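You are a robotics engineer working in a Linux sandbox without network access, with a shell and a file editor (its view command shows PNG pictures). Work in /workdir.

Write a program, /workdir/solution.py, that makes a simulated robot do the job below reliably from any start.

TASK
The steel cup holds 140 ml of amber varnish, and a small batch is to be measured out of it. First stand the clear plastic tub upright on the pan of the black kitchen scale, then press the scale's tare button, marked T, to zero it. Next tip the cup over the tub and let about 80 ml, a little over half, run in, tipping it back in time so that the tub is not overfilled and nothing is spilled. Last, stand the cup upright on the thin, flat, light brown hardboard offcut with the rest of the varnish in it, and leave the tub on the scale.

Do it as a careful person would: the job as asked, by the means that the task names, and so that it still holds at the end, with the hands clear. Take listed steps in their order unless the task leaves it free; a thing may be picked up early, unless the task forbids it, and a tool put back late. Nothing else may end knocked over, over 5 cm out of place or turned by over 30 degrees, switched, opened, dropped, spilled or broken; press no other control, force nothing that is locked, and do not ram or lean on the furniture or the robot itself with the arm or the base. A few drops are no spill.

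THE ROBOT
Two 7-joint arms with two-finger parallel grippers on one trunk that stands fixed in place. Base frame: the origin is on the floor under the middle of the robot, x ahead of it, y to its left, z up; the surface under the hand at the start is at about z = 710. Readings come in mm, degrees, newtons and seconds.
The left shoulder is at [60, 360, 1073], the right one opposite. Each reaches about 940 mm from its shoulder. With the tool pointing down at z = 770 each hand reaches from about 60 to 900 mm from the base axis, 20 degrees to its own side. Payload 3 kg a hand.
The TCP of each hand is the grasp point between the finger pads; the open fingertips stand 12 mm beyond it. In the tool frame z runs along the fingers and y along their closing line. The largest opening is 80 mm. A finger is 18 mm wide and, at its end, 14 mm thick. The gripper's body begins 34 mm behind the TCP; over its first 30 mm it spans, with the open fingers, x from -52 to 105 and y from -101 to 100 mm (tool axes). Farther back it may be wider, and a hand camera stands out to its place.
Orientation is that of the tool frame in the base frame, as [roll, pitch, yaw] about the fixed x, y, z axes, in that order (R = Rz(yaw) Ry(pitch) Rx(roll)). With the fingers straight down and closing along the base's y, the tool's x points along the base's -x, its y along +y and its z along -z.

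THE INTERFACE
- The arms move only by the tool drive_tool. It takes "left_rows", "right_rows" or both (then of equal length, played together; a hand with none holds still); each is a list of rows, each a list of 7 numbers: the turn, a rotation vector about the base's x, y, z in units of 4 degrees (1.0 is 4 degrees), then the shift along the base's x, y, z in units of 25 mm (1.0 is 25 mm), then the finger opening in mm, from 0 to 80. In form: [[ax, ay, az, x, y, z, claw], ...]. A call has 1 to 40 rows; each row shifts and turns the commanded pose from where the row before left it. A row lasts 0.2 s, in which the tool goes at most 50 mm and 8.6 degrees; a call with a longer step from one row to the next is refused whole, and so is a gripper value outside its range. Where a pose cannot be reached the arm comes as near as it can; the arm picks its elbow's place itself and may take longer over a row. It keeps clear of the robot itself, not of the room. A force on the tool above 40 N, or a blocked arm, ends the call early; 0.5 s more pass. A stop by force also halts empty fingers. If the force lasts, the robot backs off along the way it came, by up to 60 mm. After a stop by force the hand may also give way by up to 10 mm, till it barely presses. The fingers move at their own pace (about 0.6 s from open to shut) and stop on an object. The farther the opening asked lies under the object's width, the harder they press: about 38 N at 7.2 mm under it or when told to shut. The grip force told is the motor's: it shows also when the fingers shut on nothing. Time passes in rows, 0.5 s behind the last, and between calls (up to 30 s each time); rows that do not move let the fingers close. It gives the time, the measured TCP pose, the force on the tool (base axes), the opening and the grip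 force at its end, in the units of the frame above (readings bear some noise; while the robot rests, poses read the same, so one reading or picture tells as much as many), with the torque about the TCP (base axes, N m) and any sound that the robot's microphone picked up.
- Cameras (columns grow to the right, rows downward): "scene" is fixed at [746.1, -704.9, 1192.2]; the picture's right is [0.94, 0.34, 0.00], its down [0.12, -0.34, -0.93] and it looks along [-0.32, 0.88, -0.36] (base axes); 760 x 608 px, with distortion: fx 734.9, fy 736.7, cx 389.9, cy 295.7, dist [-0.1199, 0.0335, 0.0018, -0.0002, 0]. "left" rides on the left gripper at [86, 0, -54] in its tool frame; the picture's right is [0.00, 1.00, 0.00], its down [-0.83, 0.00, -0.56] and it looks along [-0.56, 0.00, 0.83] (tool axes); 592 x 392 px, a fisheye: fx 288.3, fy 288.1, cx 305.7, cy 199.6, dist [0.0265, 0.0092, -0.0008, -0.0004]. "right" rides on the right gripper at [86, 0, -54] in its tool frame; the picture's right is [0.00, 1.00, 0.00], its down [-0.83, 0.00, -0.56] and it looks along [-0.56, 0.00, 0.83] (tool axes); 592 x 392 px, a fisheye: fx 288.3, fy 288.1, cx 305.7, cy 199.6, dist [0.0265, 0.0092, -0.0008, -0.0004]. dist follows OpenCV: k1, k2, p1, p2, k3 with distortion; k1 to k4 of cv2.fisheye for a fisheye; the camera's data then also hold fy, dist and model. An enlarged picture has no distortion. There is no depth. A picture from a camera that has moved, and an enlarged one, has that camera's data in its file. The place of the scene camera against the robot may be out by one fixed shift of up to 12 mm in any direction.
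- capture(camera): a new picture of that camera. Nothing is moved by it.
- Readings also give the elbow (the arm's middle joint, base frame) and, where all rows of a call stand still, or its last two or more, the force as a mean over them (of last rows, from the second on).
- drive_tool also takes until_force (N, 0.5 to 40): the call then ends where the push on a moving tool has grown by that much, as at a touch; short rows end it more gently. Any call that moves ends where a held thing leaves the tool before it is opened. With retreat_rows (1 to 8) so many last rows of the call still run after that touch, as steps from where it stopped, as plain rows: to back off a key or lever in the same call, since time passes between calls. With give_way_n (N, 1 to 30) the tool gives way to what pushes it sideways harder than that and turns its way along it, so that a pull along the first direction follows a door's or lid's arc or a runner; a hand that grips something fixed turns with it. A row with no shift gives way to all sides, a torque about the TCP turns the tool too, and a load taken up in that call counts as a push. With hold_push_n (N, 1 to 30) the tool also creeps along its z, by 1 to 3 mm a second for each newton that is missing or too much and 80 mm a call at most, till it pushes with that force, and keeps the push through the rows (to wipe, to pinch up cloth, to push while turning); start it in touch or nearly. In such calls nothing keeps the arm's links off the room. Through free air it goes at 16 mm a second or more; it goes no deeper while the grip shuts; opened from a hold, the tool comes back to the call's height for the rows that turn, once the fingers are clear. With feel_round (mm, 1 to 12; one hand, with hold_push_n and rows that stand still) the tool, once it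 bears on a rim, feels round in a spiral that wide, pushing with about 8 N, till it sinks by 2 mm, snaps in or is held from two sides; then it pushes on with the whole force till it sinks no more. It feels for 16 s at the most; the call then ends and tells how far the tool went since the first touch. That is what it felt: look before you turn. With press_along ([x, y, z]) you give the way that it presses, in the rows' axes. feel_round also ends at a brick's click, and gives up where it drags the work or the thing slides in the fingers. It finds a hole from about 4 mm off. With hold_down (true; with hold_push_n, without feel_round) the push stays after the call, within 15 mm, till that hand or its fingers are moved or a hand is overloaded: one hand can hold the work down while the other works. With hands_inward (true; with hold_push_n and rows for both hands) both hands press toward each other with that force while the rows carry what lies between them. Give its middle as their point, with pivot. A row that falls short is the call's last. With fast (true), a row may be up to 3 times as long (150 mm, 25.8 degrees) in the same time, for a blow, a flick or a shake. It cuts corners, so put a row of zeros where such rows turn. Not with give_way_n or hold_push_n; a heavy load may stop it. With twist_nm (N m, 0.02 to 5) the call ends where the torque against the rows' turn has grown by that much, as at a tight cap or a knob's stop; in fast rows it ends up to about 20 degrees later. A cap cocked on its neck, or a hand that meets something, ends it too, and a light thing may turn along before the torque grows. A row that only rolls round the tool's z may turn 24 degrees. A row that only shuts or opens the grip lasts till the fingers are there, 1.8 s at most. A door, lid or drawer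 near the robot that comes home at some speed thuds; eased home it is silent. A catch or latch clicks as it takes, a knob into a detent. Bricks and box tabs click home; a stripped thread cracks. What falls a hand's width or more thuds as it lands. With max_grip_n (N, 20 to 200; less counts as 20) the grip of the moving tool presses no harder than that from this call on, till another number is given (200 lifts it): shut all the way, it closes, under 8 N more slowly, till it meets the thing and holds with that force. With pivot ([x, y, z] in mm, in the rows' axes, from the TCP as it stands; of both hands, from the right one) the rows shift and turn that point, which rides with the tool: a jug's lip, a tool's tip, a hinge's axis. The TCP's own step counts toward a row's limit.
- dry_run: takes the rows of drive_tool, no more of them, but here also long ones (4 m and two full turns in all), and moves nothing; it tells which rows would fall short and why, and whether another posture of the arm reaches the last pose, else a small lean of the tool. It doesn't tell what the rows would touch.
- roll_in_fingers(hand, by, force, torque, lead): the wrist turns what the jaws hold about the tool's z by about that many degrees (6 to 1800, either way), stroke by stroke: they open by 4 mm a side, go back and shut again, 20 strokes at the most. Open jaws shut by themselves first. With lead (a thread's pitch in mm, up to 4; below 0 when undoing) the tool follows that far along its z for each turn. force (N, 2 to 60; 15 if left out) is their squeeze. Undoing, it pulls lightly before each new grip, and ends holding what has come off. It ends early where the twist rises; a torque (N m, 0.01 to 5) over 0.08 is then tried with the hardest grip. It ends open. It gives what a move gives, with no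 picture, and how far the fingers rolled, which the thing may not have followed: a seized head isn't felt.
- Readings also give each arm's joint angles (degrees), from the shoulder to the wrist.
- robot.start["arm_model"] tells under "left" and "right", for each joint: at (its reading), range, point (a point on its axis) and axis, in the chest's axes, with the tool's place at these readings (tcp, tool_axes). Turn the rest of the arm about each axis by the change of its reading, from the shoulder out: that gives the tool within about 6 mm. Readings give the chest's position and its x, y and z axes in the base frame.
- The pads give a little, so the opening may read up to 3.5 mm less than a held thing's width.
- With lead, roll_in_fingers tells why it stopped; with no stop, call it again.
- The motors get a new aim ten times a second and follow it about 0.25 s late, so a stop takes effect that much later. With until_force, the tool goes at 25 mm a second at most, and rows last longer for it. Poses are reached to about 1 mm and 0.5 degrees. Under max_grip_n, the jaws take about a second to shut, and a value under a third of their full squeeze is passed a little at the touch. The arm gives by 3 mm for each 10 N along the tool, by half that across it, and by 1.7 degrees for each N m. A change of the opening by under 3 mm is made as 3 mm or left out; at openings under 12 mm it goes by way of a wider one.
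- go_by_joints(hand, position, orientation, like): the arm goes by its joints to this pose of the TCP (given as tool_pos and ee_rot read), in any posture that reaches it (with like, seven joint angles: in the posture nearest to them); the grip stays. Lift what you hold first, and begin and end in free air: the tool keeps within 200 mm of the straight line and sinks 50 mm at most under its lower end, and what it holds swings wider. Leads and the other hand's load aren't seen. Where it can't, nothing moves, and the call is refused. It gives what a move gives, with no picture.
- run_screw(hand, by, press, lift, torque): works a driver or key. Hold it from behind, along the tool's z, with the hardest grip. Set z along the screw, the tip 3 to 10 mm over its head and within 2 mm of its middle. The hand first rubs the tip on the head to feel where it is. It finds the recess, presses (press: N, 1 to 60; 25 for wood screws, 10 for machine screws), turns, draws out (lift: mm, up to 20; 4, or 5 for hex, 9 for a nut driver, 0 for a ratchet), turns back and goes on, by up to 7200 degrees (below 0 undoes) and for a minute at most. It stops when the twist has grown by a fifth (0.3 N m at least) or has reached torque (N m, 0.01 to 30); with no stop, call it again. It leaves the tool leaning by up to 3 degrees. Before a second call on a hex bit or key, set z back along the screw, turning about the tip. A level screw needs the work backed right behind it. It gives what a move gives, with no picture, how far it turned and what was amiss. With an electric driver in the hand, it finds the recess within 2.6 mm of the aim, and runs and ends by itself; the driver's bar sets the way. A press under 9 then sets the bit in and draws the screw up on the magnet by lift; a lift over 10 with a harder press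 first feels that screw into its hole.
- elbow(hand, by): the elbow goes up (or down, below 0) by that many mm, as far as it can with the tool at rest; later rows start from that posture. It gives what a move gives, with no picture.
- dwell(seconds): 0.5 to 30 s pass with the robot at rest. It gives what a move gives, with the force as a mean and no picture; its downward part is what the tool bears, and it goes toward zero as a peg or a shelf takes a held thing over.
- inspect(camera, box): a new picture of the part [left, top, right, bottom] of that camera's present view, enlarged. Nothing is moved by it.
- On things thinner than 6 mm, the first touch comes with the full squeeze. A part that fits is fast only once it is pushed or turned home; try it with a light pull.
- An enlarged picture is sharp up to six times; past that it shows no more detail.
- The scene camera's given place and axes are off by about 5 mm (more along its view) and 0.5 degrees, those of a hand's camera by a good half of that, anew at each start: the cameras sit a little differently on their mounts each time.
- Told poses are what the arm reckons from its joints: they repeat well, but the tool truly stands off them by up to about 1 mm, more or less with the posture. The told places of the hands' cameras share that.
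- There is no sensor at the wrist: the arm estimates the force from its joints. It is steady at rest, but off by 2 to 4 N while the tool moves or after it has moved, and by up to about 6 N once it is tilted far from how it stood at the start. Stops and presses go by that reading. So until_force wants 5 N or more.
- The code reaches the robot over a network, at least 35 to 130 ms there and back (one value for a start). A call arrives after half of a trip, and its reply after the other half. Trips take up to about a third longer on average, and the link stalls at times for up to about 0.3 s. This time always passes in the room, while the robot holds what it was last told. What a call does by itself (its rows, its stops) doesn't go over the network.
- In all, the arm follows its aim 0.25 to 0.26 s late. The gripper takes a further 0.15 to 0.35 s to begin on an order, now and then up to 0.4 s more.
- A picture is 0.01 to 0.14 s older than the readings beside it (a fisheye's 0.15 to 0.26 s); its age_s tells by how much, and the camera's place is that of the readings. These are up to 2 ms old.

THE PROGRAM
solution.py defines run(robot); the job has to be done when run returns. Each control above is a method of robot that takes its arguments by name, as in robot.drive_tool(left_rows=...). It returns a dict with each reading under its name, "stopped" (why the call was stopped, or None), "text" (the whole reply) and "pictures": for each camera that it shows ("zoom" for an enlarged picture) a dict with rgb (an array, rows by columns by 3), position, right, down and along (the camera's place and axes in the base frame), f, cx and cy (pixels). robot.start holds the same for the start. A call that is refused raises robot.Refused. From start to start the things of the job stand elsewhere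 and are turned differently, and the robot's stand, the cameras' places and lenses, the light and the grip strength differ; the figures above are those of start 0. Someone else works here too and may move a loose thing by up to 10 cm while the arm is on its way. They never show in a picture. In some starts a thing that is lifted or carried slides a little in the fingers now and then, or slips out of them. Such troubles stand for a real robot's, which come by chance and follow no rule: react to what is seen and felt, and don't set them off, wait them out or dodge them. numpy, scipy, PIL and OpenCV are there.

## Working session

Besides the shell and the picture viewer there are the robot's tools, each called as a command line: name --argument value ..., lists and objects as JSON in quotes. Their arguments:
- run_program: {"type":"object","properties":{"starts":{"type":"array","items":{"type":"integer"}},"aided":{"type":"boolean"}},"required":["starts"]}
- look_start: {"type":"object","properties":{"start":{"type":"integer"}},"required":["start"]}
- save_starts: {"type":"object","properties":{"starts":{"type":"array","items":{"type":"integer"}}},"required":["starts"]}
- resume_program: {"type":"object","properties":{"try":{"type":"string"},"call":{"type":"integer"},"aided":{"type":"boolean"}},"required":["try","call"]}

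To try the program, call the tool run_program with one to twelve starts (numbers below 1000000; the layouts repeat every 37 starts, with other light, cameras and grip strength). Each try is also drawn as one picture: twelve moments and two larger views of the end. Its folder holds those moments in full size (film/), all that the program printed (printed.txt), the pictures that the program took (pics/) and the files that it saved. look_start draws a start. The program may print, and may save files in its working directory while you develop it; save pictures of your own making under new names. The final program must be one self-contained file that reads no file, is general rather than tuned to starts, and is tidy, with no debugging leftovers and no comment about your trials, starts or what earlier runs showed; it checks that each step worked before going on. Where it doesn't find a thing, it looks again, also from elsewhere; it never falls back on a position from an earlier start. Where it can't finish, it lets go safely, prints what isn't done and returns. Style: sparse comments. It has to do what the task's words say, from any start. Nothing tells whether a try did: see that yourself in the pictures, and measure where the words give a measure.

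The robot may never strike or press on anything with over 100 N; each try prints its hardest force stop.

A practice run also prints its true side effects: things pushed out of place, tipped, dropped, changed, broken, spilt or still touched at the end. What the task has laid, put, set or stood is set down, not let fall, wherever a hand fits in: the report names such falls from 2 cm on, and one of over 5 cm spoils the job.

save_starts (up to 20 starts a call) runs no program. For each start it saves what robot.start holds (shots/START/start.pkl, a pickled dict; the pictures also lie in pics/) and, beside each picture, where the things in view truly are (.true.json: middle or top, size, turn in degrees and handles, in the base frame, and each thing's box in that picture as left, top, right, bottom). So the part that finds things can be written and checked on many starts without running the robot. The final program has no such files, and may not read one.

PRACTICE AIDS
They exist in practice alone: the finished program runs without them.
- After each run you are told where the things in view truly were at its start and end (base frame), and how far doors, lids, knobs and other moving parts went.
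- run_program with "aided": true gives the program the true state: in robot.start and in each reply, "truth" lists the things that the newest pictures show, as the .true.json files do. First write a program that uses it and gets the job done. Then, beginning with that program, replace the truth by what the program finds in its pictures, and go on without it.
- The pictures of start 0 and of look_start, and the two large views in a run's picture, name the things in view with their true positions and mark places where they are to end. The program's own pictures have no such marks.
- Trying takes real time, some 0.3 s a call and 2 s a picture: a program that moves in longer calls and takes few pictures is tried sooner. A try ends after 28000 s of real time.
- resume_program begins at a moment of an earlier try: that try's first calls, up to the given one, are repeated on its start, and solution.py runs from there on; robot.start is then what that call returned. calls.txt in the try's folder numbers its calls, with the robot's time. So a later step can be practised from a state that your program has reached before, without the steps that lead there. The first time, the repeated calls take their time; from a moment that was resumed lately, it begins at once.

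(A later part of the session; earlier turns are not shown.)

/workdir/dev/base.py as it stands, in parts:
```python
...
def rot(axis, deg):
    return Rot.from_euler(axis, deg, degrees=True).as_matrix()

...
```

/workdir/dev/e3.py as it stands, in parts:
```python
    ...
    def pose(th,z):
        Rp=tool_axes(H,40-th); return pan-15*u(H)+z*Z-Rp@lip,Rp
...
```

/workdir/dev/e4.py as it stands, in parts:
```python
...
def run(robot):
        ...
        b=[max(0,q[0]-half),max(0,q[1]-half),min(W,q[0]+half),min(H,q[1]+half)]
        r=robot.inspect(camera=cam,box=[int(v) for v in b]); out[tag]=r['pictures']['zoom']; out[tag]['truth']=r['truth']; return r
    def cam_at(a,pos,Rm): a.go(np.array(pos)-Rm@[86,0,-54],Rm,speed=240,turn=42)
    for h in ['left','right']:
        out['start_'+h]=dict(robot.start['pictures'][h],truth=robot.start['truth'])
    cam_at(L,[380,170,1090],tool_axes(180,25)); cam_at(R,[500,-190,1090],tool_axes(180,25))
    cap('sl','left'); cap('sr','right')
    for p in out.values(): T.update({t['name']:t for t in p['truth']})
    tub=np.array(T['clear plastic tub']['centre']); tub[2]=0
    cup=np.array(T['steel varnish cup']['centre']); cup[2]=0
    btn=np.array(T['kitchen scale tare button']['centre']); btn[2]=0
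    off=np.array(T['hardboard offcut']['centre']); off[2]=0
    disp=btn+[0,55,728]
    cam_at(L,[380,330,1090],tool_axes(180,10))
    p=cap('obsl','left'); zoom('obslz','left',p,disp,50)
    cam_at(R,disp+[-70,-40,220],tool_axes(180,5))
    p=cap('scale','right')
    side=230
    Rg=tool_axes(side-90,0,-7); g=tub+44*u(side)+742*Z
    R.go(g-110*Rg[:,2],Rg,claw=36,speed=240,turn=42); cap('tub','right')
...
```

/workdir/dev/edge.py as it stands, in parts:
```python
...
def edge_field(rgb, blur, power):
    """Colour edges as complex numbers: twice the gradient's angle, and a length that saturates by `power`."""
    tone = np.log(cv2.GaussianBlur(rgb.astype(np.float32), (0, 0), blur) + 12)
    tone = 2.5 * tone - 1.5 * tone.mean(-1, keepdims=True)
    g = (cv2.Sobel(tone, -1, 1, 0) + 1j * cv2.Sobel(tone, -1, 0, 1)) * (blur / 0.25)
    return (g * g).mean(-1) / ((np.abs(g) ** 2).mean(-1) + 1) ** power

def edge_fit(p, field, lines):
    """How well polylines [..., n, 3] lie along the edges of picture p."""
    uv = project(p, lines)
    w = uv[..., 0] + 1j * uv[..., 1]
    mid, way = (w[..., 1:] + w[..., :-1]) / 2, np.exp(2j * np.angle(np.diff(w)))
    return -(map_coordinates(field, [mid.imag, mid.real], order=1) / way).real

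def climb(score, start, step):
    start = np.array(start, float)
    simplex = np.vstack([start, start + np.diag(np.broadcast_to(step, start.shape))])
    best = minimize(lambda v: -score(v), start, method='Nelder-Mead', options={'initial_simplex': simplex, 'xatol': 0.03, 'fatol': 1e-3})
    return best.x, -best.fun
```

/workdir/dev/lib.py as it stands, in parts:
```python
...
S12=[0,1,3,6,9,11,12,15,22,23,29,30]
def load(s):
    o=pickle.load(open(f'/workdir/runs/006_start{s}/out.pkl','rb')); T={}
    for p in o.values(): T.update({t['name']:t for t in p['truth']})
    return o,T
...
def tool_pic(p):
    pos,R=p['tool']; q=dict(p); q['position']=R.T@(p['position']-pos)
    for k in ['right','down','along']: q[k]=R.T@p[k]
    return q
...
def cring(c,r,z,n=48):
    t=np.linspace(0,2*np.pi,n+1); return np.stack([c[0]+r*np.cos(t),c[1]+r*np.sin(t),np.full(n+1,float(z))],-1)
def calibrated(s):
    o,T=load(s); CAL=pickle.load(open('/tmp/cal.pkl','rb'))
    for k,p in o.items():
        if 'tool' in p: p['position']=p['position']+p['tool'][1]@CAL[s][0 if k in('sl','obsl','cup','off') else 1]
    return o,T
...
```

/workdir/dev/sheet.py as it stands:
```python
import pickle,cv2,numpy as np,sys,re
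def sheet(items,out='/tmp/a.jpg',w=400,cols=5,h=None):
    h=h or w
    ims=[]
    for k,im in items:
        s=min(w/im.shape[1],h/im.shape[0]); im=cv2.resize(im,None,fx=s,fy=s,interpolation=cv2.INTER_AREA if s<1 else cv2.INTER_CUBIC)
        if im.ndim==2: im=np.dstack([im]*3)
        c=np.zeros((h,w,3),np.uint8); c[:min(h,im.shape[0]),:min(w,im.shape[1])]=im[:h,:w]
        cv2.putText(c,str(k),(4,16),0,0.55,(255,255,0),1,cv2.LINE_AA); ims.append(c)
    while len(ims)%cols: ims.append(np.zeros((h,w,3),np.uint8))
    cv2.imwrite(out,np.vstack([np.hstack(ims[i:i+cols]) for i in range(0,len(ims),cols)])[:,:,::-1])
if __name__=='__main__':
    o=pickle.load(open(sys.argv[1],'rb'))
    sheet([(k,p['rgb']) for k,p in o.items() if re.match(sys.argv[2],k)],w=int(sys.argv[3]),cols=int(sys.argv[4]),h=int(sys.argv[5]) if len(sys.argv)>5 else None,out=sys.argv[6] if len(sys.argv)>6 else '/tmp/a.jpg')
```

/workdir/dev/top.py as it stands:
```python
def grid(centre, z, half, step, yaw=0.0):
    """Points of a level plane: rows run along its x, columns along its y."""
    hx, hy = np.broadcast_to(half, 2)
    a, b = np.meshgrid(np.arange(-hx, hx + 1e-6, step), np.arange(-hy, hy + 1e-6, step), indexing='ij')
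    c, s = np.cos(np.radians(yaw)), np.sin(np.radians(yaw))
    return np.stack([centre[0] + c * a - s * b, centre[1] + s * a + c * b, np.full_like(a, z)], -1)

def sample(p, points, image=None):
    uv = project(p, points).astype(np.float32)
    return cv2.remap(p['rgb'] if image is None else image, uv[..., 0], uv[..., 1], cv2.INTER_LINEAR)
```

View /tmp/a.jpg

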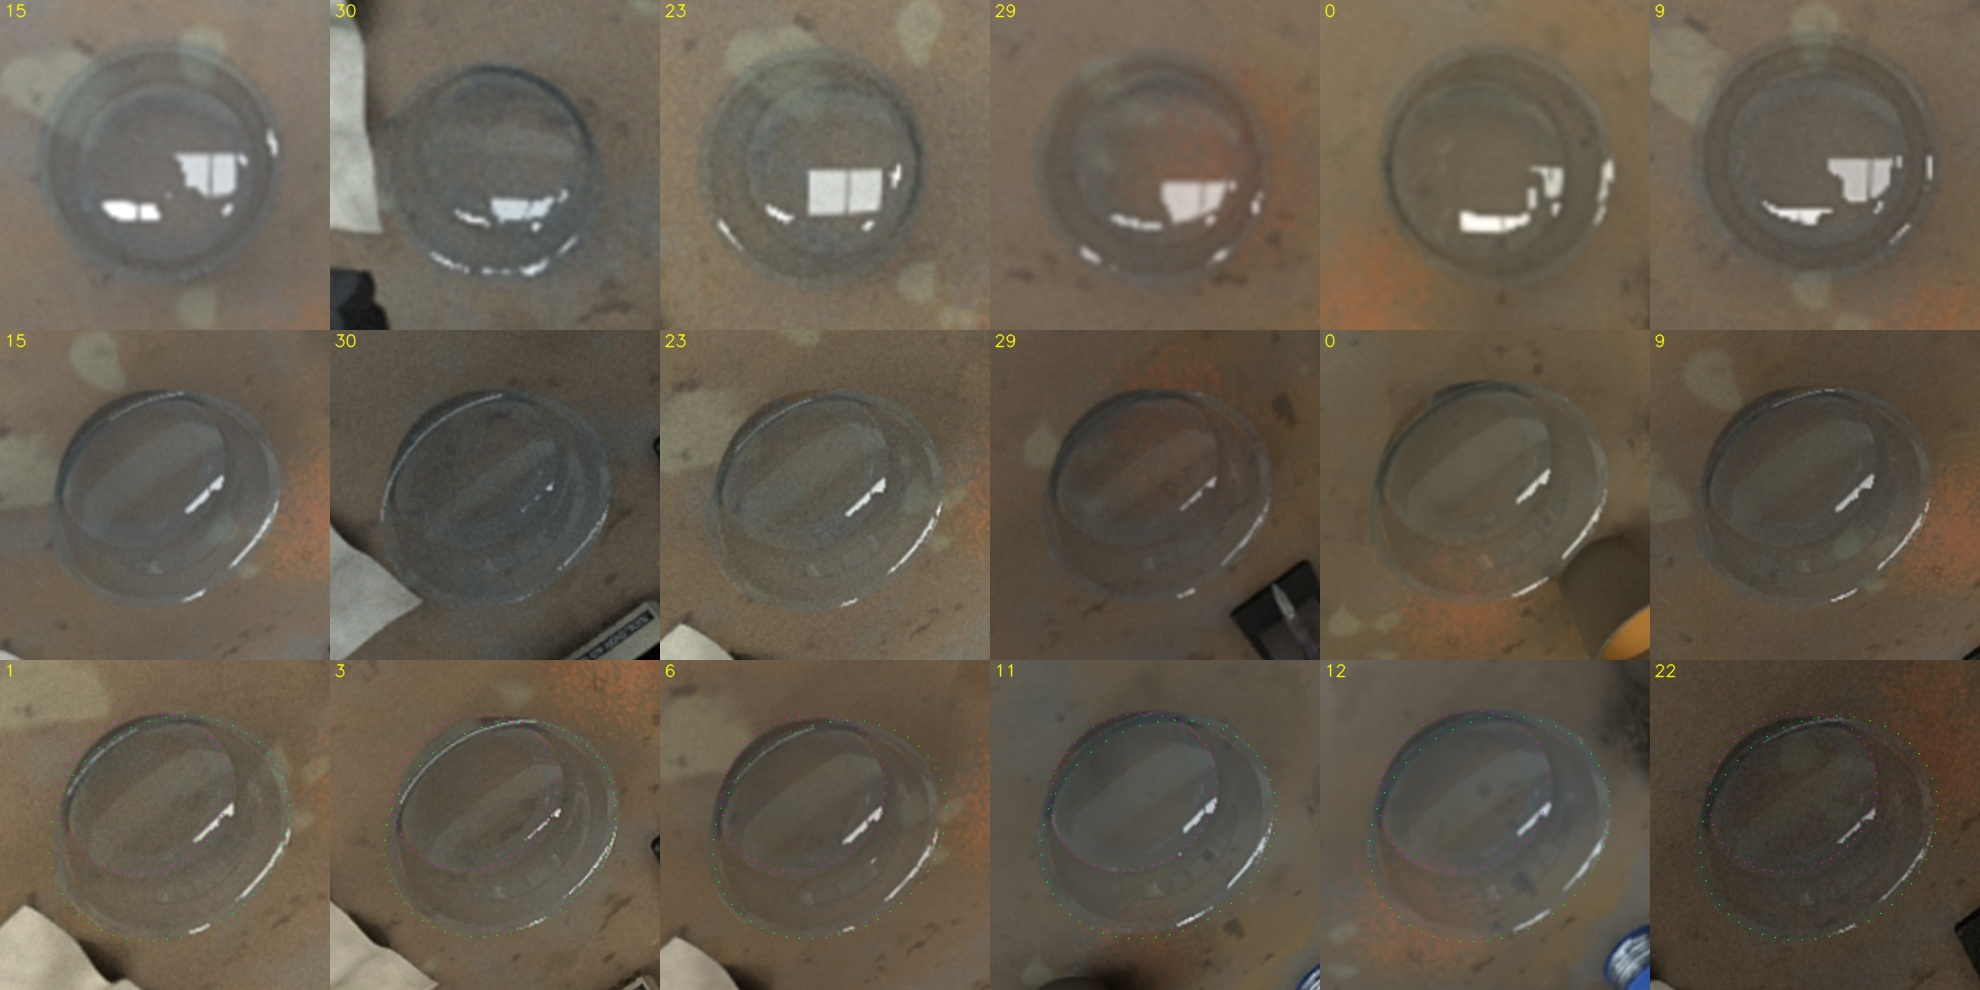

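```bash
cd /workdir; cat > dev/see.py <<'EOF'
def circle(radius, z, n=48):
    t = np.linspace(0, 2 * np.pi, n + 1)
    return np.stack([radius * np.cos(t), radius * np.sin(t), np.full(n + 1, float(z))], -1)

def polygon(corners, z, spacing=4.0):
    corners = np.array([[x, y, z] for x, y in [*corners, corners[0]]], float)
    sides = [np.linspace(a, b, int(np.linalg.norm(b - a) / spacing) + 1, endpoint=False) for a, b in zip(corners, corners[1:])]
    return np.vstack([*sides, corners[:1]])

def placed(points, pose):
    return points @ rot('z', pose[2] if len(pose) > 2 else 0).T + [pose[0], pose[1], 0]

class TopView:
    def __init__(self, picture, centre, half, z, step=1.5):
        self.step = step
        self.points = grid(centre, z, half, step)
        self.rgb = sample(picture, self.points, cv2.GaussianBlur(picture['rgb'], (0, 0), 0.6))
        seen = sample(picture, self.points, picture['seen'])
        self.seen = cv2.erode(seen, np.ones((7, 7), np.uint8)) > 0
        self.field = edge_field(self.rgb, 1.2, 0.9) * self.seen

    def edges(self, outline):
        """Edge score of an outline for each place of its origin."""
        w = (outline[:, 1] + 1j * outline[:, 0]) / self.step
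        mid, way = (w[1:] + w[:-1]) / 2, np.exp(2j * np.angle(np.diff(w)))
        k = int(np.abs(w).max()) + 2
        kernel = np.zeros((2 * k + 1, 2 * k + 1), complex)
        np.add.at(kernel, (k - np.rint(mid.imag).astype(int), k - np.rint(mid.real).astype(int)), -1 / way / len(way))
        return fftconvolve(self.field, kernel, 'same').real

    def peaks(self, score, count, apart=30):
        size = 2 * int(apart / self.step) + 1
        rows, cols = np.nonzero(score == maximum_filter(score, size))
        best = np.argsort(-score[rows, cols])[:count]
        return list(zip(rows[best], cols[best]))

def add_mask(p):
    h, w = p['rgb'].shape[:2]
    seen = np.ones((h, w), np.uint8)
    seen[272:, :] = 0
    seen[272:350, 225:385] = 1
    v,u_=np.mgrid[:h,:w]
    seen[np.hypot(u_-p['cx'],v-p['cy'])>310]=0
    p['seen'] = seen
    return p
EOF
cat >> dev/lib.py <<'EOF'
from scipy.ndimage import maximum_filter
exec(open('/workdir/dev/see.py').read())
def shot(s):
    st=pickle.load(open(f'/workdir/shots/{s}/start.pkl','rb')); T={}
    for f in glob.glob(f'/workdir/shots/{s}/pics/*.true.json'):
        j=json.load(open(f)); j=j if isinstance(j,list) else j.get('things',j)
        T.update({t['name']:t for t in j})
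    return st['pictures'],T
def views(keys=('sl','sr','obsl','scale','tub','obsr','cup','off'),shots=True):
    for s in S12:
        o,T=calibrated(s)
        for k in keys: yield f'{s}{k}',add_mask(o[k]),T
    if shots:
        for s in range(37):
            o,T=shot(s)
            for k in('left','right'): yield f'{s}{k}',add_mask(o[k]),T
def visible(p,c,r,z):
    return sample(p,cring(c,r,z)[None],p['seen']).mean()
EOF
cat > /tmp/t.py <<'EOF'
exec(open('/workdir/dev/lib.py').read())
rows=[]
for name,p,T in views():
    t0=time.time()
    V=TopView(p,[500,0],[330,480],753)
    sc=(V.edges(circle(48.5,0,160))+V.edges(circle(45,0,160)))/2
    c=np.array(T['clear plastic tub']['centre'][:2])
    f=edge_field(p['rgb'],1.2,0.9)*p['seen']
    res=[]
    for r,k in V.peaks(sc,6):
        x=V.points[r,k,:2]
        rings=np.array([circle(48.5,753),circle(45,753),circle(40,711)])
        x,q=climb(lambda v: edge_fit(p,f,rings+[*v,0]).mean(),x,1.0)
        e=edge_fit(p,f,rings+[*x,0])
        res.append((np.linalg.norm(x-c),sc[r,k],q,*e.mean(1)))
    res=np.array(res); good=res[:,0]<12
    vis=visible(p,c,49,753)
    d=np.linalg.norm(p['position'][:2]-c)
    print(name,'vis %.2f d %d'%(vis,d),res[good][0] if good.any() else None,'| false',res[~good][res[~good][:,2].argmax()][1:])
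EOF
python3 /tmp/t.py > /tmp/o.txt; grep -E '^[0-9]+(sr|tub|right) ' /tmp/o.txt
```

```text
0sr vis 1.00 d 91 [1.23 0.62 0.55 0.65 0.61 0.41] | false [ 0.5   0.48  0.78  0.65 -0.01]
0tub vis 1.00 d 106 [2.18 0.68 0.61 0.87 0.57 0.38] | false [0.48 0.41 0.44 0.37 0.43]
1sr vis 1.00 d 76 [2.56 0.55 0.45 0.61 0.42 0.33] | false [ 0.58  0.52  0.8   0.76 -0.01]
1tub vis 1.00 d 102 [1.87 0.66 0.56 0.78 0.55 0.34] | false [0.48 0.27 0.32 0.45 0.05]
3sr vis 1.00 d 76 [1.59 0.68 0.67 0.72 0.69 0.61] | false [0.47 0.41 0.62 0.52 0.09]
3tub vis 1.00 d 110 [2.08 0.63 0.54 0.82 0.48 0.33] | false [ 0.53  0.28  0.45  0.55 -0.17]
6sr vis 1.00 d 110 [1.2  0.59 0.52 0.62 0.51 0.43] | false [0.4  0.55 0.49 0.57 0.6 ]
6tub vis 1.00 d 109 [4.86 0.63 0.42 0.44 0.59 0.22] | false [0.54 0.37 0.59 0.47 0.05]
9sr vis 1.00 d 11 [4.34 0.58 0.53 0.59 0.53 0.45] | false [0.65 0.56 0.83 0.77 0.07]
9tub vis 1.00 d 107 [5.13 0.68 0.43 0.5  0.57 0.23] | false [0.57 0.37 0.6  0.49 0.04]
11sr vis 1.00 d 149 [3.48 0.65 0.65 0.8  0.6  0.56] | false [0.52 0.68 0.27 0.45 1.31]
11tub vis 1.00 d 108 [3.27 0.64 0.56 0.85 0.51 0.33] | false [0.44 0.29 0.33 0.53 0.01]
12sr vis 1.00 d 157 [1.99 0.72 0.7  0.82 0.59 0.68] | false [0.53 0.45 0.65 0.6  0.1 ]
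12tub vis 1.00 d 105 [1.82 0.64 0.55 0.8  0.54 0.32] | false [ 0.61  0.36  0.46  0.65 -0.01]
15sr vis 1.00 d 54 [3.65 0.48 0.44 0.51 0.43 0.36] | false [0.55 0.42 0.42 0.56 0.28]
15tub vis 1.00 d 109 [1.89 0.64 0.54 0.81 0.46 0.36] | false [0.54 0.36 0.56 0.49 0.04]
22sr vis 1.00 d 35 [1.21 0.57 0.49 0.68 0.42 0.39] | false [ 0.49  0.44  0.74  0.63 -0.03]
22tub vis 1.00 d 105 [1.46 0.67 0.55 0.81 0.49 0.35] | false [ 0.58  0.29  0.47  0.57 -0.19]
23sr vis 1.00 d 99 [3.28 0.57 0.48 0.6  0.47 0.38] | false [0.47 0.65 0.33 0.36 1.27]
23tub vis 1.00 d 107 [1.84 0.6  0.5  0.79 0.45 0.27] | false [0.47 0.34 0.35 0.67 0.01]
29sr vis 1.00 d 60 [1.63 0.47 0.44 0.59 0.34 0.39] | false [0.56 0.47 0.48 0.49 0.44]
29tub vis 1.00 d 109 [1.81 0.66 0.56 0.79 0.54 0.34] | false [ 0.58  0.32  0.39  0.61 -0.03]
30sr vis 1.00 d 137 [2.67 0.5  0.56 0.67 0.43 0.59] | false [0.49 0.47 0.73 0.65 0.02]
30tub vis 1.00 d 111 [1.39 0.57 0.49 0.69 0.33 0.45] | false [0.46 0.3  0.31 0.37 0.22]
0right vis 1.00 d 156 [2.21 0.68 0.68 0.83 0.53 0.69] | false [0.53 0.65 0.79 0.93 0.23]
1right vis 1.00 d 88 [4.98 0.58 0.56 0.59 0.58 0.5 ] | false [0.68 0.6  0.88 0.86 0.06]
2right vis 1.00 d 54 [1.75 0.62 0.53 0.73 0.47 0.4 ] | false [ 0.55  0.51  0.76  0.85 -0.08]
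3right vis 1.00 d 129 [5.5  0.72 0.71 0.78 0.66 0.68] | false [0.55 0.48 0.63 0.59 0.23]
4right vis 1.00 d 81 [3.72 0.58 0.57 0.65 0.67 0.39] | false [ 0.59  0.59  0.85  0.97 -0.04]
5right vis 1.00 d 176 [2.73 0.65 0.66 0.77 0.56 0.65] | false [0.75 0.65 0.98 0.9  0.07]
6right vis 1.00 d 116 [3.05 0.67 0.68 0.77 0.58 0.7 ] | false [0.51 0.63 0.77 0.91 0.21]
7right vis 1.00 d 163 [4.28 0.61 0.65 0.8  0.48 0.68] | false [0.71 0.6  0.85 0.94 0.03]
8right vis 0.82 d 92 [3.04 0.5  0.49 0.58 0.47 0.43] | false [0.41 0.45 0.51 0.57 0.26]
9right vis 0.35 d 63 None | false [0.38 0.47 0.51 0.65 0.25]
10right vis 1.00 d 103 [3.53 0.67 0.61 0.8  0.55 0.47] | false [0.46 0.44 0.37 0.52 0.44]
11right vis 0.00 d 209 None | false [0.43 0.46 0.28 0.46 0.65]
12right vis 1.00 d 187 [7.16 0.65 0.52 0.67 0.64 0.24] | false [0.67 0.59 0.82 0.94 0.03]
13right vis 1.00 d 73 [1.49 0.57 0.49 0.62 0.42 0.42] | false [0.69 0.6  0.86 0.91 0.04]
14right vis 1.00 d 191 [4.94 0.61 0.64 0.75 0.47 0.69] | false [0.55 0.46 0.55 0.72 0.12]
15right vis 1.00 d 117 [2.01 0.63 0.61 0.78 0.47 0.59] | false [0.49 0.37 0.51 0.47 0.13]
16right vis 0.45 d 40 None | false [0.38 0.48 0.44 0.54 0.45]
17right vis 1.00 d 174 [7.12 0.73 0.72 0.87 0.6  0.68] | false [0.5  0.56 0.65 0.83 0.19]
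18right vis 0.39 d 78 None | false [0.43 0.49 0.54 0.49 0.45]
19right vis 1.00 d 109 [2.22 0.72 0.68 0.76 0.66 0.63] | false [0.79 0.65 0.96 0.93 0.05]
20right vis 1.00 d 65 [3.95 0.53 0.5  0.65 0.53 0.33] | false [0.57 0.39 0.57 0.48 0.12]
21right vis 1.00 d 43 [1.7  0.59 0.48 0.65 0.48 0.31] | false [ 0.57  0.51  0.8   0.89 -0.14]
22right vis 1.00 d 153 [4.17 0.71 0.7  0.83 0.67 0.6 ] | false [0.55 0.42 0.54 0.58 0.16]
23right vis 1.00 d 103 [4.05 0.69 0.66 0.74 0.66 0.59] | false [0.44 0.57 0.69 0.83 0.19]
24right vis 1.00 d 156 [3.25 0.71 0.71 0.85 0.54 0.75] | false [0.76 0.67 1.01 0.94 0.07]
25right vis 0.71 d 50 None | false [ 0.64  0.58  0.83  0.94 -0.04]
26right vis 0.78 d 154 [0.86 0.51 0.5  0.58 0.42 0.49] | false [0.44 0.46 0.55 0.49 0.35]
27right vis 0.63 d 66 None | false [0.55 0.63 0.83 0.88 0.17]
28right vis 1.00 d 69 [3.06 0.54 0.48 0.67 0.4  0.38] | false [ 0.57  0.54  0.82  0.87 -0.07]
29right vis 1.00 d 70 [2.36 0.54 0.46 0.58 0.52 0.29] | false [ 0.57  0.52  0.73  0.93 -0.09]
30right vis 1.00 d 177 [3.43 0.62 0.57 0.61 0.7  0.39] | false [0.49 0.48 0.46 0.58 0.4 ]
31right vis 1.00 d 167 [4.99 0.69 0.68 0.81 0.53 0.71] | false [0.54 0.57 0.76 0.8  0.15]
32right vis 1.00 d 121 [6.45 0.69 0.68 0.85 0.49 0.7 ] | false [0.52 0.67 0.81 0.93 0.26]
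33right vis 1.00 d 107 [4.91 0.67 0.63 0.61 0.7  0.57] | false [0.5  0.58 0.71 0.78 0.26]
34right vis 1.00 d 97 [4.4  0.69 0.62 0.73 0.64 0.51] | false [0.38 0.54 0.56 0.56 0.5 ]
35right vis 1.00 d 132 [3.06 0.67 0.68 0.9  0.49 0.67] | false [0.52 0.62 0.82 0.92 0.11]
36right vis 1.00 d 210 [2.27 0.66 0.73 0.82 0.54 0.81] | false [0.53 0.42 0.54 0.68 0.02]
```

```bash
cd /workdir; cat > /tmp/t.py <<'EOF'
exec(open('/workdir/dev/lib.py').read())
rows=[]
for name,p,T in views():
    V=TopView(p,[500,0],[330,480],753)
    sc=(V.edges(circle(48.5,0,160))+V.edges(circle(45,0,160)))/2
    c=np.array(T['clear plastic tub']['centre'][:2])
    f=edge_field(p['rgb'],1.2,0.9)*p['seen']
    tone=np.log(cv2.GaussianBlur(p['rgb'].astype(np.float32),(0,0),1.0)+5)
    lum=tone.mean(-1); warm=tone[...,0]-tone[...,2]
    vis=visible(p,c,49,753)
    m=p['seen']>0
    L0,W0=np.median(lum[m]),np.median(warm[m])
    for r,k in V.peaks(sc,10):
        x=V.points[r,k,:2]
        rings=np.array([circle(48.5,753),circle(45,753),circle(40,711)])
        x,q=climb(lambda v: (edge_fit(p,f,rings+[*v,0]).mean(1)*[.6,.2,.2]).sum(),x,1.0)
        e=np.minimum(edge_fit(p,f,rings+[*x,0]),1)
        sec=e.reshape(3,12,4).mean(2)
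        ins=np.array([circle(r,753) for r in(10,20,28,34,40)])+[*x,0]
        ring_in=np.array([circle(r,753) for r in(42,44,46,47)])+[*x,0]
        out=np.array([circle(r,753) for r in(51,53,55,57)])+[*x,0]
        S=lambda P,im: sample(p,P,im)
        dw=S(out,warm).mean(0)-S(ring_in,warm).mean(0)
        dl=S(out,lum).mean(0)-S(ring_in,lum).mean(0)
        rows.append((name,np.linalg.norm(x-c),vis,np.linalg.norm(p['position'][:2]-x),[*e.mean(1),*np.percentile(sec,25,axis=1),np.median(S(ins,lum))-L0,np.median(S(ins,warm))-W0,np.median(dw),np.percentile(dw,25),np.median(np.abs(dl)),np.subtract(*np.percentile(S(ins,lum),[75,25]))],x))
pickle.dump(rows,open('/tmp/rows.pkl','wb'))
EOF
python3 /tmp/t.py; cat > /tmp/u.py <<'EOF'
import pickle,numpy as np
np.set_printoptions(precision=2,suppress=True,linewidth=200)
R=pickle.load(open('/tmp/rows.pkl','rb'))
P=np.array([r[4] for r in R if r[1]<10 and r[2]>.95 and r[3]<260]); N=np.array([r[4] for r in R if r[1]>25 and r[3]<330])
print(len(P),len(N)); print('e0 e1 e2 q0 q1 q2 lum warm dw dw25 dl iqr')
for q in(0,5,50,95,100): print('P',q,np.percentile(P,q,axis=0))
for q in(0,5,50,95,99,100): print('N',q,np.percentile(N,q,axis=0))
EOF
python3 /tmp/u.py
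```

```text
64 1073
e0 e1 e2 q0 q1 q2 lum warm dw dw25 dl iqr
P 0 [ 0.54  0.28  0.15  0.39  0.05 -0.   -0.22 -0.2   0.09  0.05  0.05  0.05]
P 5 [ 0.61  0.34  0.25  0.49  0.17  0.03 -0.16 -0.18  0.1   0.06  0.05  0.06]
P 50 [ 0.76  0.47  0.39  0.65  0.34  0.28 -0.07 -0.13  0.14  0.12  0.1   0.08]
P 95 [ 0.84  0.6   0.61  0.76  0.49  0.46  0.05 -0.02  0.2   0.16  0.14  0.11]
P 100 [0.87 0.64 0.69 0.82 0.56 0.52 0.27 0.01 0.21 0.18 0.15 0.12]
N 0 [ 0.12  0.04 -0.33 -0.32 -0.26 -0.66 -4.71 -0.59 -0.33 -0.77  0.    0.  ]
N 5 [ 0.2   0.14 -0.13 -0.05 -0.1  -0.31 -1.12 -0.38 -0.1  -0.47  0.03  0.04]
N 50 [ 0.35  0.29  0.05  0.01  0.   -0.05 -0.18  0.    0.   -0.04  0.13  0.19]
N 95 [0.51 0.5  0.33 0.21 0.2  0.08 0.46 0.81 0.05 0.   0.28 1.04]
N 99 [0.6  0.55 0.46 0.33 0.32 0.18 0.58 0.91 0.09 0.01 0.35 3.83]
N 100 [0.65 0.65 0.56 0.52 0.43 0.25 0.75 1.12 0.16 0.02 0.79 5.15]
```

```bash
cd /workdir; cat > /tmp/t.py <<'EOF'
exec(open('/workdir/dev/lib.py').read())
rows=[]
for name,p,T in views():
    V=TopView(p,[500,0],[330,480],772)
    sc=(V.edges(circle(35.5,0,160))+V.edges(circle(32,0,160)))/2
    c=np.array(T['steel varnish cup']['centre'][:2])
    f=edge_field(p['rgb'],1.0,0.85)*p['seen']
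    tone=np.log(cv2.GaussianBlur(p['rgb'].astype(np.float32),(0,0),0.7)+5)
    lum=tone.mean(-1); warm=tone[...,0]-tone[...,2]; red=tone[...,0]-tone[...,1]
    vis=visible(p,c,36,772)
    m=p['seen']>0
    L0,W0,R0=np.median(lum[m]),np.median(warm[m]),np.median(red[m])
    for r,k in V.peaks(sc,10,20):
        x=V.points[r,k,:2]
        rings=np.array([circle(35.5,772),circle(32,772)])
        x,q=climb(lambda v: edge_fit(p,f,rings+[*v,0]).mean(),x,1.0)
        e=np.minimum(edge_fit(p,f,rings+[*x,0]),1)
        sec=e.reshape(2,12,4).mean(2)
        ins=np.array([circle(r,772) for r in(10,17,22,26,29)])+[*x,0]
        S=lambda P,im: sample(p,P,im)
        dw=S(circle(29,772)[None]+[*x,0],warm)-S(circle(34,772)[None]+[*x,0],warm)
        rows.append((name,np.linalg.norm(x-c),vis,np.linalg.norm(p['position'][:2]-x),[*e.mean(1),*np.percentile(sec,25,axis=1),np.median(S(ins,lum))-L0,np.median(S(ins,warm))-W0,np.median(S(ins,red))-R0,np.median(dw),np.percentile(dw,25)],x))
pickle.dump(rows,open('/tmp/rows2.pkl','wb'))
print(sum(1 for name,p,T in views() if visible(p,np.array(T['steel varnish cup']['centre'][:2]),36,772)>.95 and np.linalg.norm(p['position'][:2]-T['steel varnish cup']['centre'][:2])<330))
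EOF
python3 /tmp/t.py; cat > /tmp/u.py <<'EOF'
import pickle,numpy as np
np.set_printoptions(precision=2,suppress=True,linewidth=200)
R=pickle.load(open('/tmp/rows2.pkl','rb'))
P=np.array([r[4] for r in R if r[1]<12 and r[2]>.95 and r[3]<330]); N=np.array([r[4] for r in R if r[1]>25 and r[3]<400])
print(len(P),len(N)); print('e0 e1 q0 q1 lum warm red dw dw25')
for q in(0,5,50,95,100): print('P',q,np.percentile(P,q,axis=0))
for q in(0,5,50,95,99,100): print('N',q,np.percentile(N,q,axis=0))
R=pickle.load(open('/tmp/rows.pkl','rb'))
P=np.array([r[4] for r in R if r[1]<10 and r[2]>.95 and r[3]<330]); N=np.array([r[4] for r in R if r[1]>25 and r[3]<400])
f=lambda X: X[:,3]+5*np.minimum(X[:,9],0.1)-2*np.maximum(0,X[:,11]-0.15)
print(np.sort(f(P))[:8],np.sort(f(N))[-8:])
EOF
python3 /tmp/u.py
```

```text
101
101 1298
e0 e1 q0 q1 lum warm red dw dw25
P 0 [ 0.7   0.8   0.4   0.61 -0.49  0.35  0.14  0.36  0.1 ]
P 5 [ 0.85  0.97  0.73  0.99 -0.22  0.58  0.19  0.41  0.32]
P 50 [ 0.94  1.    0.94  1.   -0.03  0.7   0.22  0.53  0.46]
P 95 [0.99 1.   1.   1.   0.28 0.77 0.23 0.77 0.58]
P 100 [1.   1.   1.   1.   0.46 0.79 0.24 0.86 0.74]
N 0 [ 0.05  0.05 -0.5  -0.46 -4.81 -1.34 -0.6  -0.42 -0.9 ]
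N 5 [ 0.17  0.2  -0.08 -0.08 -1.29 -1.22 -0.53 -0.18 -0.49]
N 50 [ 0.38  0.39  0.03  0.03 -0.29 -0.11 -0.07 -0.   -0.05]
N 95 [0.61 0.66 0.34 0.4  0.42 0.91 0.99 0.11 0.01]
N 99 [0.67 0.77 0.49 0.65 0.51 1.05 1.06 0.24 0.04]
N 100 [0.71 0.89 0.63 0.84 0.6  1.39 1.13 0.42 0.2 ]
[0.7  0.71 0.79 0.86 0.89 0.9  0.9  0.93] [0.17 0.18 0.2  0.21 0.22 0.24 0.39 0.43]
```

```bash
cd /workdir; cat > /tmp/t.py <<'EOF'
exec(open('/workdir/dev/lib.py').read())
HEX=np.array([(-46.6,-83.1),(-51.6,-0.1),(-37.6,82.9),(-2.1,87.4),(56.1,35.4),(36.9,-15.6)])-[-4,22]
rows=[]; items=[]
for name,p,T in views(('sl','sr','obsl','obsr','cup','off'),False):
    t0=time.time()
    t=T['hardboard offcut']; c=(rot('z',t['yaw'])@[-4,22,0])[:2]+t['centre'][:2]
    V=TopView(p,[400,120],[260,380],713,2.0)
    line=polygon(HEX,0,2.0); yaws=np.arange(0,360,4)
    S=np.array([V.edges(placed(line,[0,0,a])) for a in yaws]); sc=S.max(0)
    f=edge_field(p['rgb'],1.0,0.85)*p['seen']
    tone=np.log(cv2.GaussianBlur(p['rgb'].astype(np.float32),(0,0),0.7)+5)
    lum=tone.mean(-1); warm=tone[...,0]-tone[...,2]; red=tone[...,0]-tone[...,1]
    line=polygon(HEX,713,5.0)
    vis=sample(p,placed(line,[*c,t['yaw']])[None],p['seen']).mean()
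    m=p['seen']>0
    L0,W0,R0=np.median(lum[m]),np.median(warm[m]),np.median(red[m])
    for r,k in V.peaks(sc,4,30):
        x=[*V.points[r,k,:2],yaws[S[:,r,k].argmax()]]
        x,q=climb(lambda v: edge_fit(p,f,placed(line,v)).mean(),x,1.0)
        e=np.minimum(edge_fit(p,f,placed(line,x)),1)
        sec=[a.mean() for a in np.array_split(e,12)]
        ins=np.array([placed(line*[k,k,1],x) for k in(.2,.4,.6,.75,.9)])
        Sm=lambda P,im: sample(p,P,im)
        dl=Sm(placed(line*[.92,.92,1],x)[None],lum)-Sm(placed(line*[1.08,1.08,1],x)[None],lum)
        rows.append((name,np.linalg.norm(x[:2]-c),vis,np.linalg.norm(p['position'][:2]-x[:2]),[sc[r,k],e.mean(),np.percentile(sec,25),np.median(Sm(ins,lum))-L0,np.median(Sm(ins,warm))-W0,np.median(Sm(ins,red))-R0,np.median(dl),np.subtract(*np.percentile(Sm(ins,lum),[90,10])),np.subtract(*np.percentile(Sm(ins,red),[90,10]))],x))
    if name.endswith(('sl','off')): print(name,'%.2f'%vis,np.array([r[1] for r in rows[-4:]]),np.array([r[4][2] for r in rows[-4:]]),round(time.time()-t0,1))
pickle.dump(rows,open('/tmp/rows3.pkl','wb'))
R=rows
P=np.array([r[4] for r in R if r[1]<12 and r[2]>.95 and r[3]<330]); N=np.array([r[4] for r in R if r[1]>25 and r[3]<400])
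print(len(P),len(N)); print('sc e q lum warm red dl spread spreadred')
for q in(0,5,50,95,100): print('P',q,np.percentile(P,q,axis=0))
for q in(0,5,50,95,99,100): print('N',q,np.percentile(N,q,axis=0))
EOF
python3 /tmp/t.py
```

```text
0sl 1.00 [  3.13 191.51 200.68 289.27] [0.55 0.01 0.01 0.02] 3.4
0obsl 1.00 [  4.23 323.91 375.68 229.11] [0.53 0.08 0.17 0.03] 2.5
0off 1.00 [  3.21 240.85 192.1  259.45] [ 0.6   0.02 -0.01  0.11] 2.1
1sl 1.00 [  0.42 317.74 155.1  321.72] [ 0.74  0.04  0.04 -0.03] 2.6
1obsl 0.76 [335.08 321.93 266.67   3.12] [ 0.13 -0.01  0.01  0.41] 3.0
1off 1.00 [  0.89 231.99 102.17 101.91] [0.79 0.11 0.05 0.13] 2.7
3sl 1.00 [  2.6  234.71 186.33 244.73] [0.68 0.1  0.   0.06] 2.7
3obsl 0.60 [298.27 364.19 369.97 321.69] [ 0.08 -0.05  0.26  0.25] 2.4
3off 1.00 [  4.04 197.58 157.78 104.05] [0.72 0.   0.   0.05] 2.3
6sl 1.00 [  3.2  323.52 375.41 109.53] [0.57 0.05 0.03 0.01] 2.5
6obsl 1.00 [388.66   1.74 297.53 501.8 ] [0.26 0.55 0.1  0.18] 2.4
6off 1.00 [  2.58 238.19 107.79 157.95] [0.67 0.02 0.01 0.  ] 2.4
9sl 1.00 [  2.25 352.47 210.36 244.46] [0.76 0.07 0.11 0.02] 1.8
9obsl 1.00 [  1.94 170.9  181.38 215.84] [ 0.77  0.16 -0.02  0.14] 2.0
9off 1.00 [  1.94 163.89  97.46 367.01] [0.63 0.05 0.06 0.38] 1.9
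11sl 1.00 [  4.51 153.07 287.11 225.49] [0.61 0.08 0.   0.  ] 1.8
11obsl 0.99 [  3.07 231.61 264.71 276.84] [ 0.55  0.11  0.31 -0.08] 1.7
11off 1.00 [  4.18 154.3  242.14 172.81] [ 0.63  0.13  0.   -0.  ] 2.1
12sl 1.00 [  1.34 133.3  384.59 297.55] [0.58 0.04 0.1  0.  ] 1.5
12obsl 1.00 [  0.83 514.84 401.22 425.45] [0.52 0.37 0.01 0.13] 2.0
12off 1.00 [  1.35 161.68 192.9  300.7 ] [0.66 0.04 0.08 0.02] 2.6
15sl 1.00 [  6.66 353.93 330.7  386.46] [0.65 0.08 0.05 0.23] 2.2
15obsl 0.61 [454.24 358.8  506.66 392.36] [0.09 0.06 0.22 0.16] 2.3
15off 1.00 [  4.74  50.01 144.33  65.94] [ 0.74  0.01  0.06 -0.  ] 2.5
22sl 1.00 [  4.38 430.86 148.46  62.1 ] [ 0.68  0.06  0.   -0.01] 2.6
22obsl 0.47 [521.59 431.58 560.19 420.8 ] [0.31 0.15 0.16 0.01] 2.7
22off 1.00 [  3.82  61.68 100.61 140.07] [0.65 0.01 0.02 0.01] 2.5
23sl 1.00 [  0.79 398.25 323.68 206.44] [0.51 0.02 0.04 0.19] 2.2
23obsl 1.00 [  1.44 263.6  224.29 258.29] [0.46 0.16 0.01 0.11] 2.4
23off 1.00 [  2.19 292.45 375.78 343.29] [0.59 0.13 0.   0.15] 2.5
29sl 1.00 [  1.44 148.57 199.16 153.29] [0.71 0.01 0.03 0.  ] 2.2
29obsl 0.45 [343.38 304.03 441.32 187.57] [0.33 0.02 0.13 0.08] 2.1
29off 1.00 [  1.39 100.21 192.82  95.03] [ 0.67 -0.    0.07  0.02] 2.2
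30sl 1.00 [  3.35 271.82 380.93 314.54] [ 0.56 -0.03  0.06  0.25] 1.9
30obsl 1.00 [397.8    4.39 266.05 367.55] [ 0.1   0.57 -0.01  0.02] 2.4
30off 1.00 [  2.49 275.97 170.51 198.88] [0.63 0.01 0.01 0.02] 1.7
42 181
sc e q lum warm red dl spread spreadred
P 0 [0.66 0.66 0.46 0.05 0.07 0.03 0.1  0.07 0.01]
P 5 [0.69 0.69 0.53 0.1  0.07 0.04 0.11 0.07 0.01]
P 50 [0.78 0.77 0.64 0.23 0.1  0.05 0.14 0.1  0.02]
P 95 [0.95 0.85 0.79 0.64 0.15 0.07 0.18 0.19 0.03]
P 100 [0.99 0.92 0.86 0.76 0.17 0.08 0.19 0.21 0.03]
N 0 [ 0.43  0.29 -0.08 -4.69 -0.34 -0.17 -0.39  0.05  0.01]
N 5 [ 0.49  0.32 -0.01 -1.87 -0.2  -0.14 -0.15  0.08  0.03]
N 50 [ 0.61  0.43  0.05 -0.22  0.03  0.02  0.01  0.46  0.14]
N 95 [0.69 0.53 0.25 0.12 0.83 0.94 0.16 2.03 1.09]
N 99 [0.74 0.57 0.34 0.29 0.89 0.99 0.22 3.03 1.25]
N 100 [0.78 0.57 0.38 0.44 0.94 1.   0.31 3.51 1.26]
```

```bash
cd /workdir; python3 dev/sheet.py runs/005_start7/out.pkl '(t3|c0|c4|p0|l10|l40|l52|b1|c2|t1|s52|e)$' 592 3 392; grep -E '^(btn|press|grip|at|set)' runs/005_start7/printed.txt
```

```text
grip t 6.9 [530.6, -224.1, 743.3] [172.4, 0.4, 150.3] F [-0.3, -1.5, 2.3] T [0.34, -0.12, 0.2] w 3.4 19.5 q [7.8, 30.8, 8.2, 138.9, 10.8, 5.1, 33.5] None
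set t 13.9 [682.7, 44.6, 761.8] [172.3, -0.1, 125.3] F [-0.9, -0.6, 0.9] T [0.04, -0.28, 0.09] w 3.4 20.2 q [35.6, 55.8, -3.2, 81.8, 5.2, 34.9, 84.6] stopped in row 1 (right hand): the force on the tool changed by as much as was asked; the commanded pose now lies on the row's line, as far along as the tool got
btn t 19.9 [613.8, 16.2, 752.5] [180.0, -0.1, -179.9] F [-0.1, -1.3, 1.3] T [0.18, -0.11, 0.14] w 0.0 0.2 q [29.2, 48.2, 5.3, 96.1, -6.6, 36.0, 38.0] None
press t 21.5 [613.7, 15.2, 741.1] [180.0, -0.1, -179.9] F [-0.8, -1.6, 2.4] T [0.2, -0.06, 0.05] w 0.0 0.0 q [29.3, 49.6, 5.1, 95.6, -6.7, 35.1, 38.0] stopped in row 1 (right hand): the force on the tool changed by as much as was asked; the commanded pose now lies on the row's line, as far along as the tool got
at t 30.9 [464.4, -34.2, 759.4] [-179.9, -40.0, -122.6] F [0.1, 3.0, -0.4] T [-0.03, -0.03, 0.03] w 80.1 0.0 q [19.0, 39.3, 18.3, 117.8, 53.5, 36.5, 43.6] None
grip t 33.4 [464.4, -34.2, 759.7] [180.0, -40.0, -122.6] F [0.1, 3.0, -0.2] T [-0.05, -0.02, 0.0] w 68.2 38.0 q [19.0, 39.2, 18.3, 117.8, 53.4, 36.5, 43.7] None
set t 79.6 [324.5, 275.9, 762.2] [-180.0, -40.1, -108.0] F [0.0, 2.1, 1.4] T [0.08, -0.04, 0.02] w 67.8 37.3 q [-3.3, 16.1, 6.7, 160.0, 69.6, 39.5, 6.9] stopped in row 1 (left hand): the force on the tool changed by as much as was asked; the commanded pose now lies on the row's line, as far along as the tool got
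```

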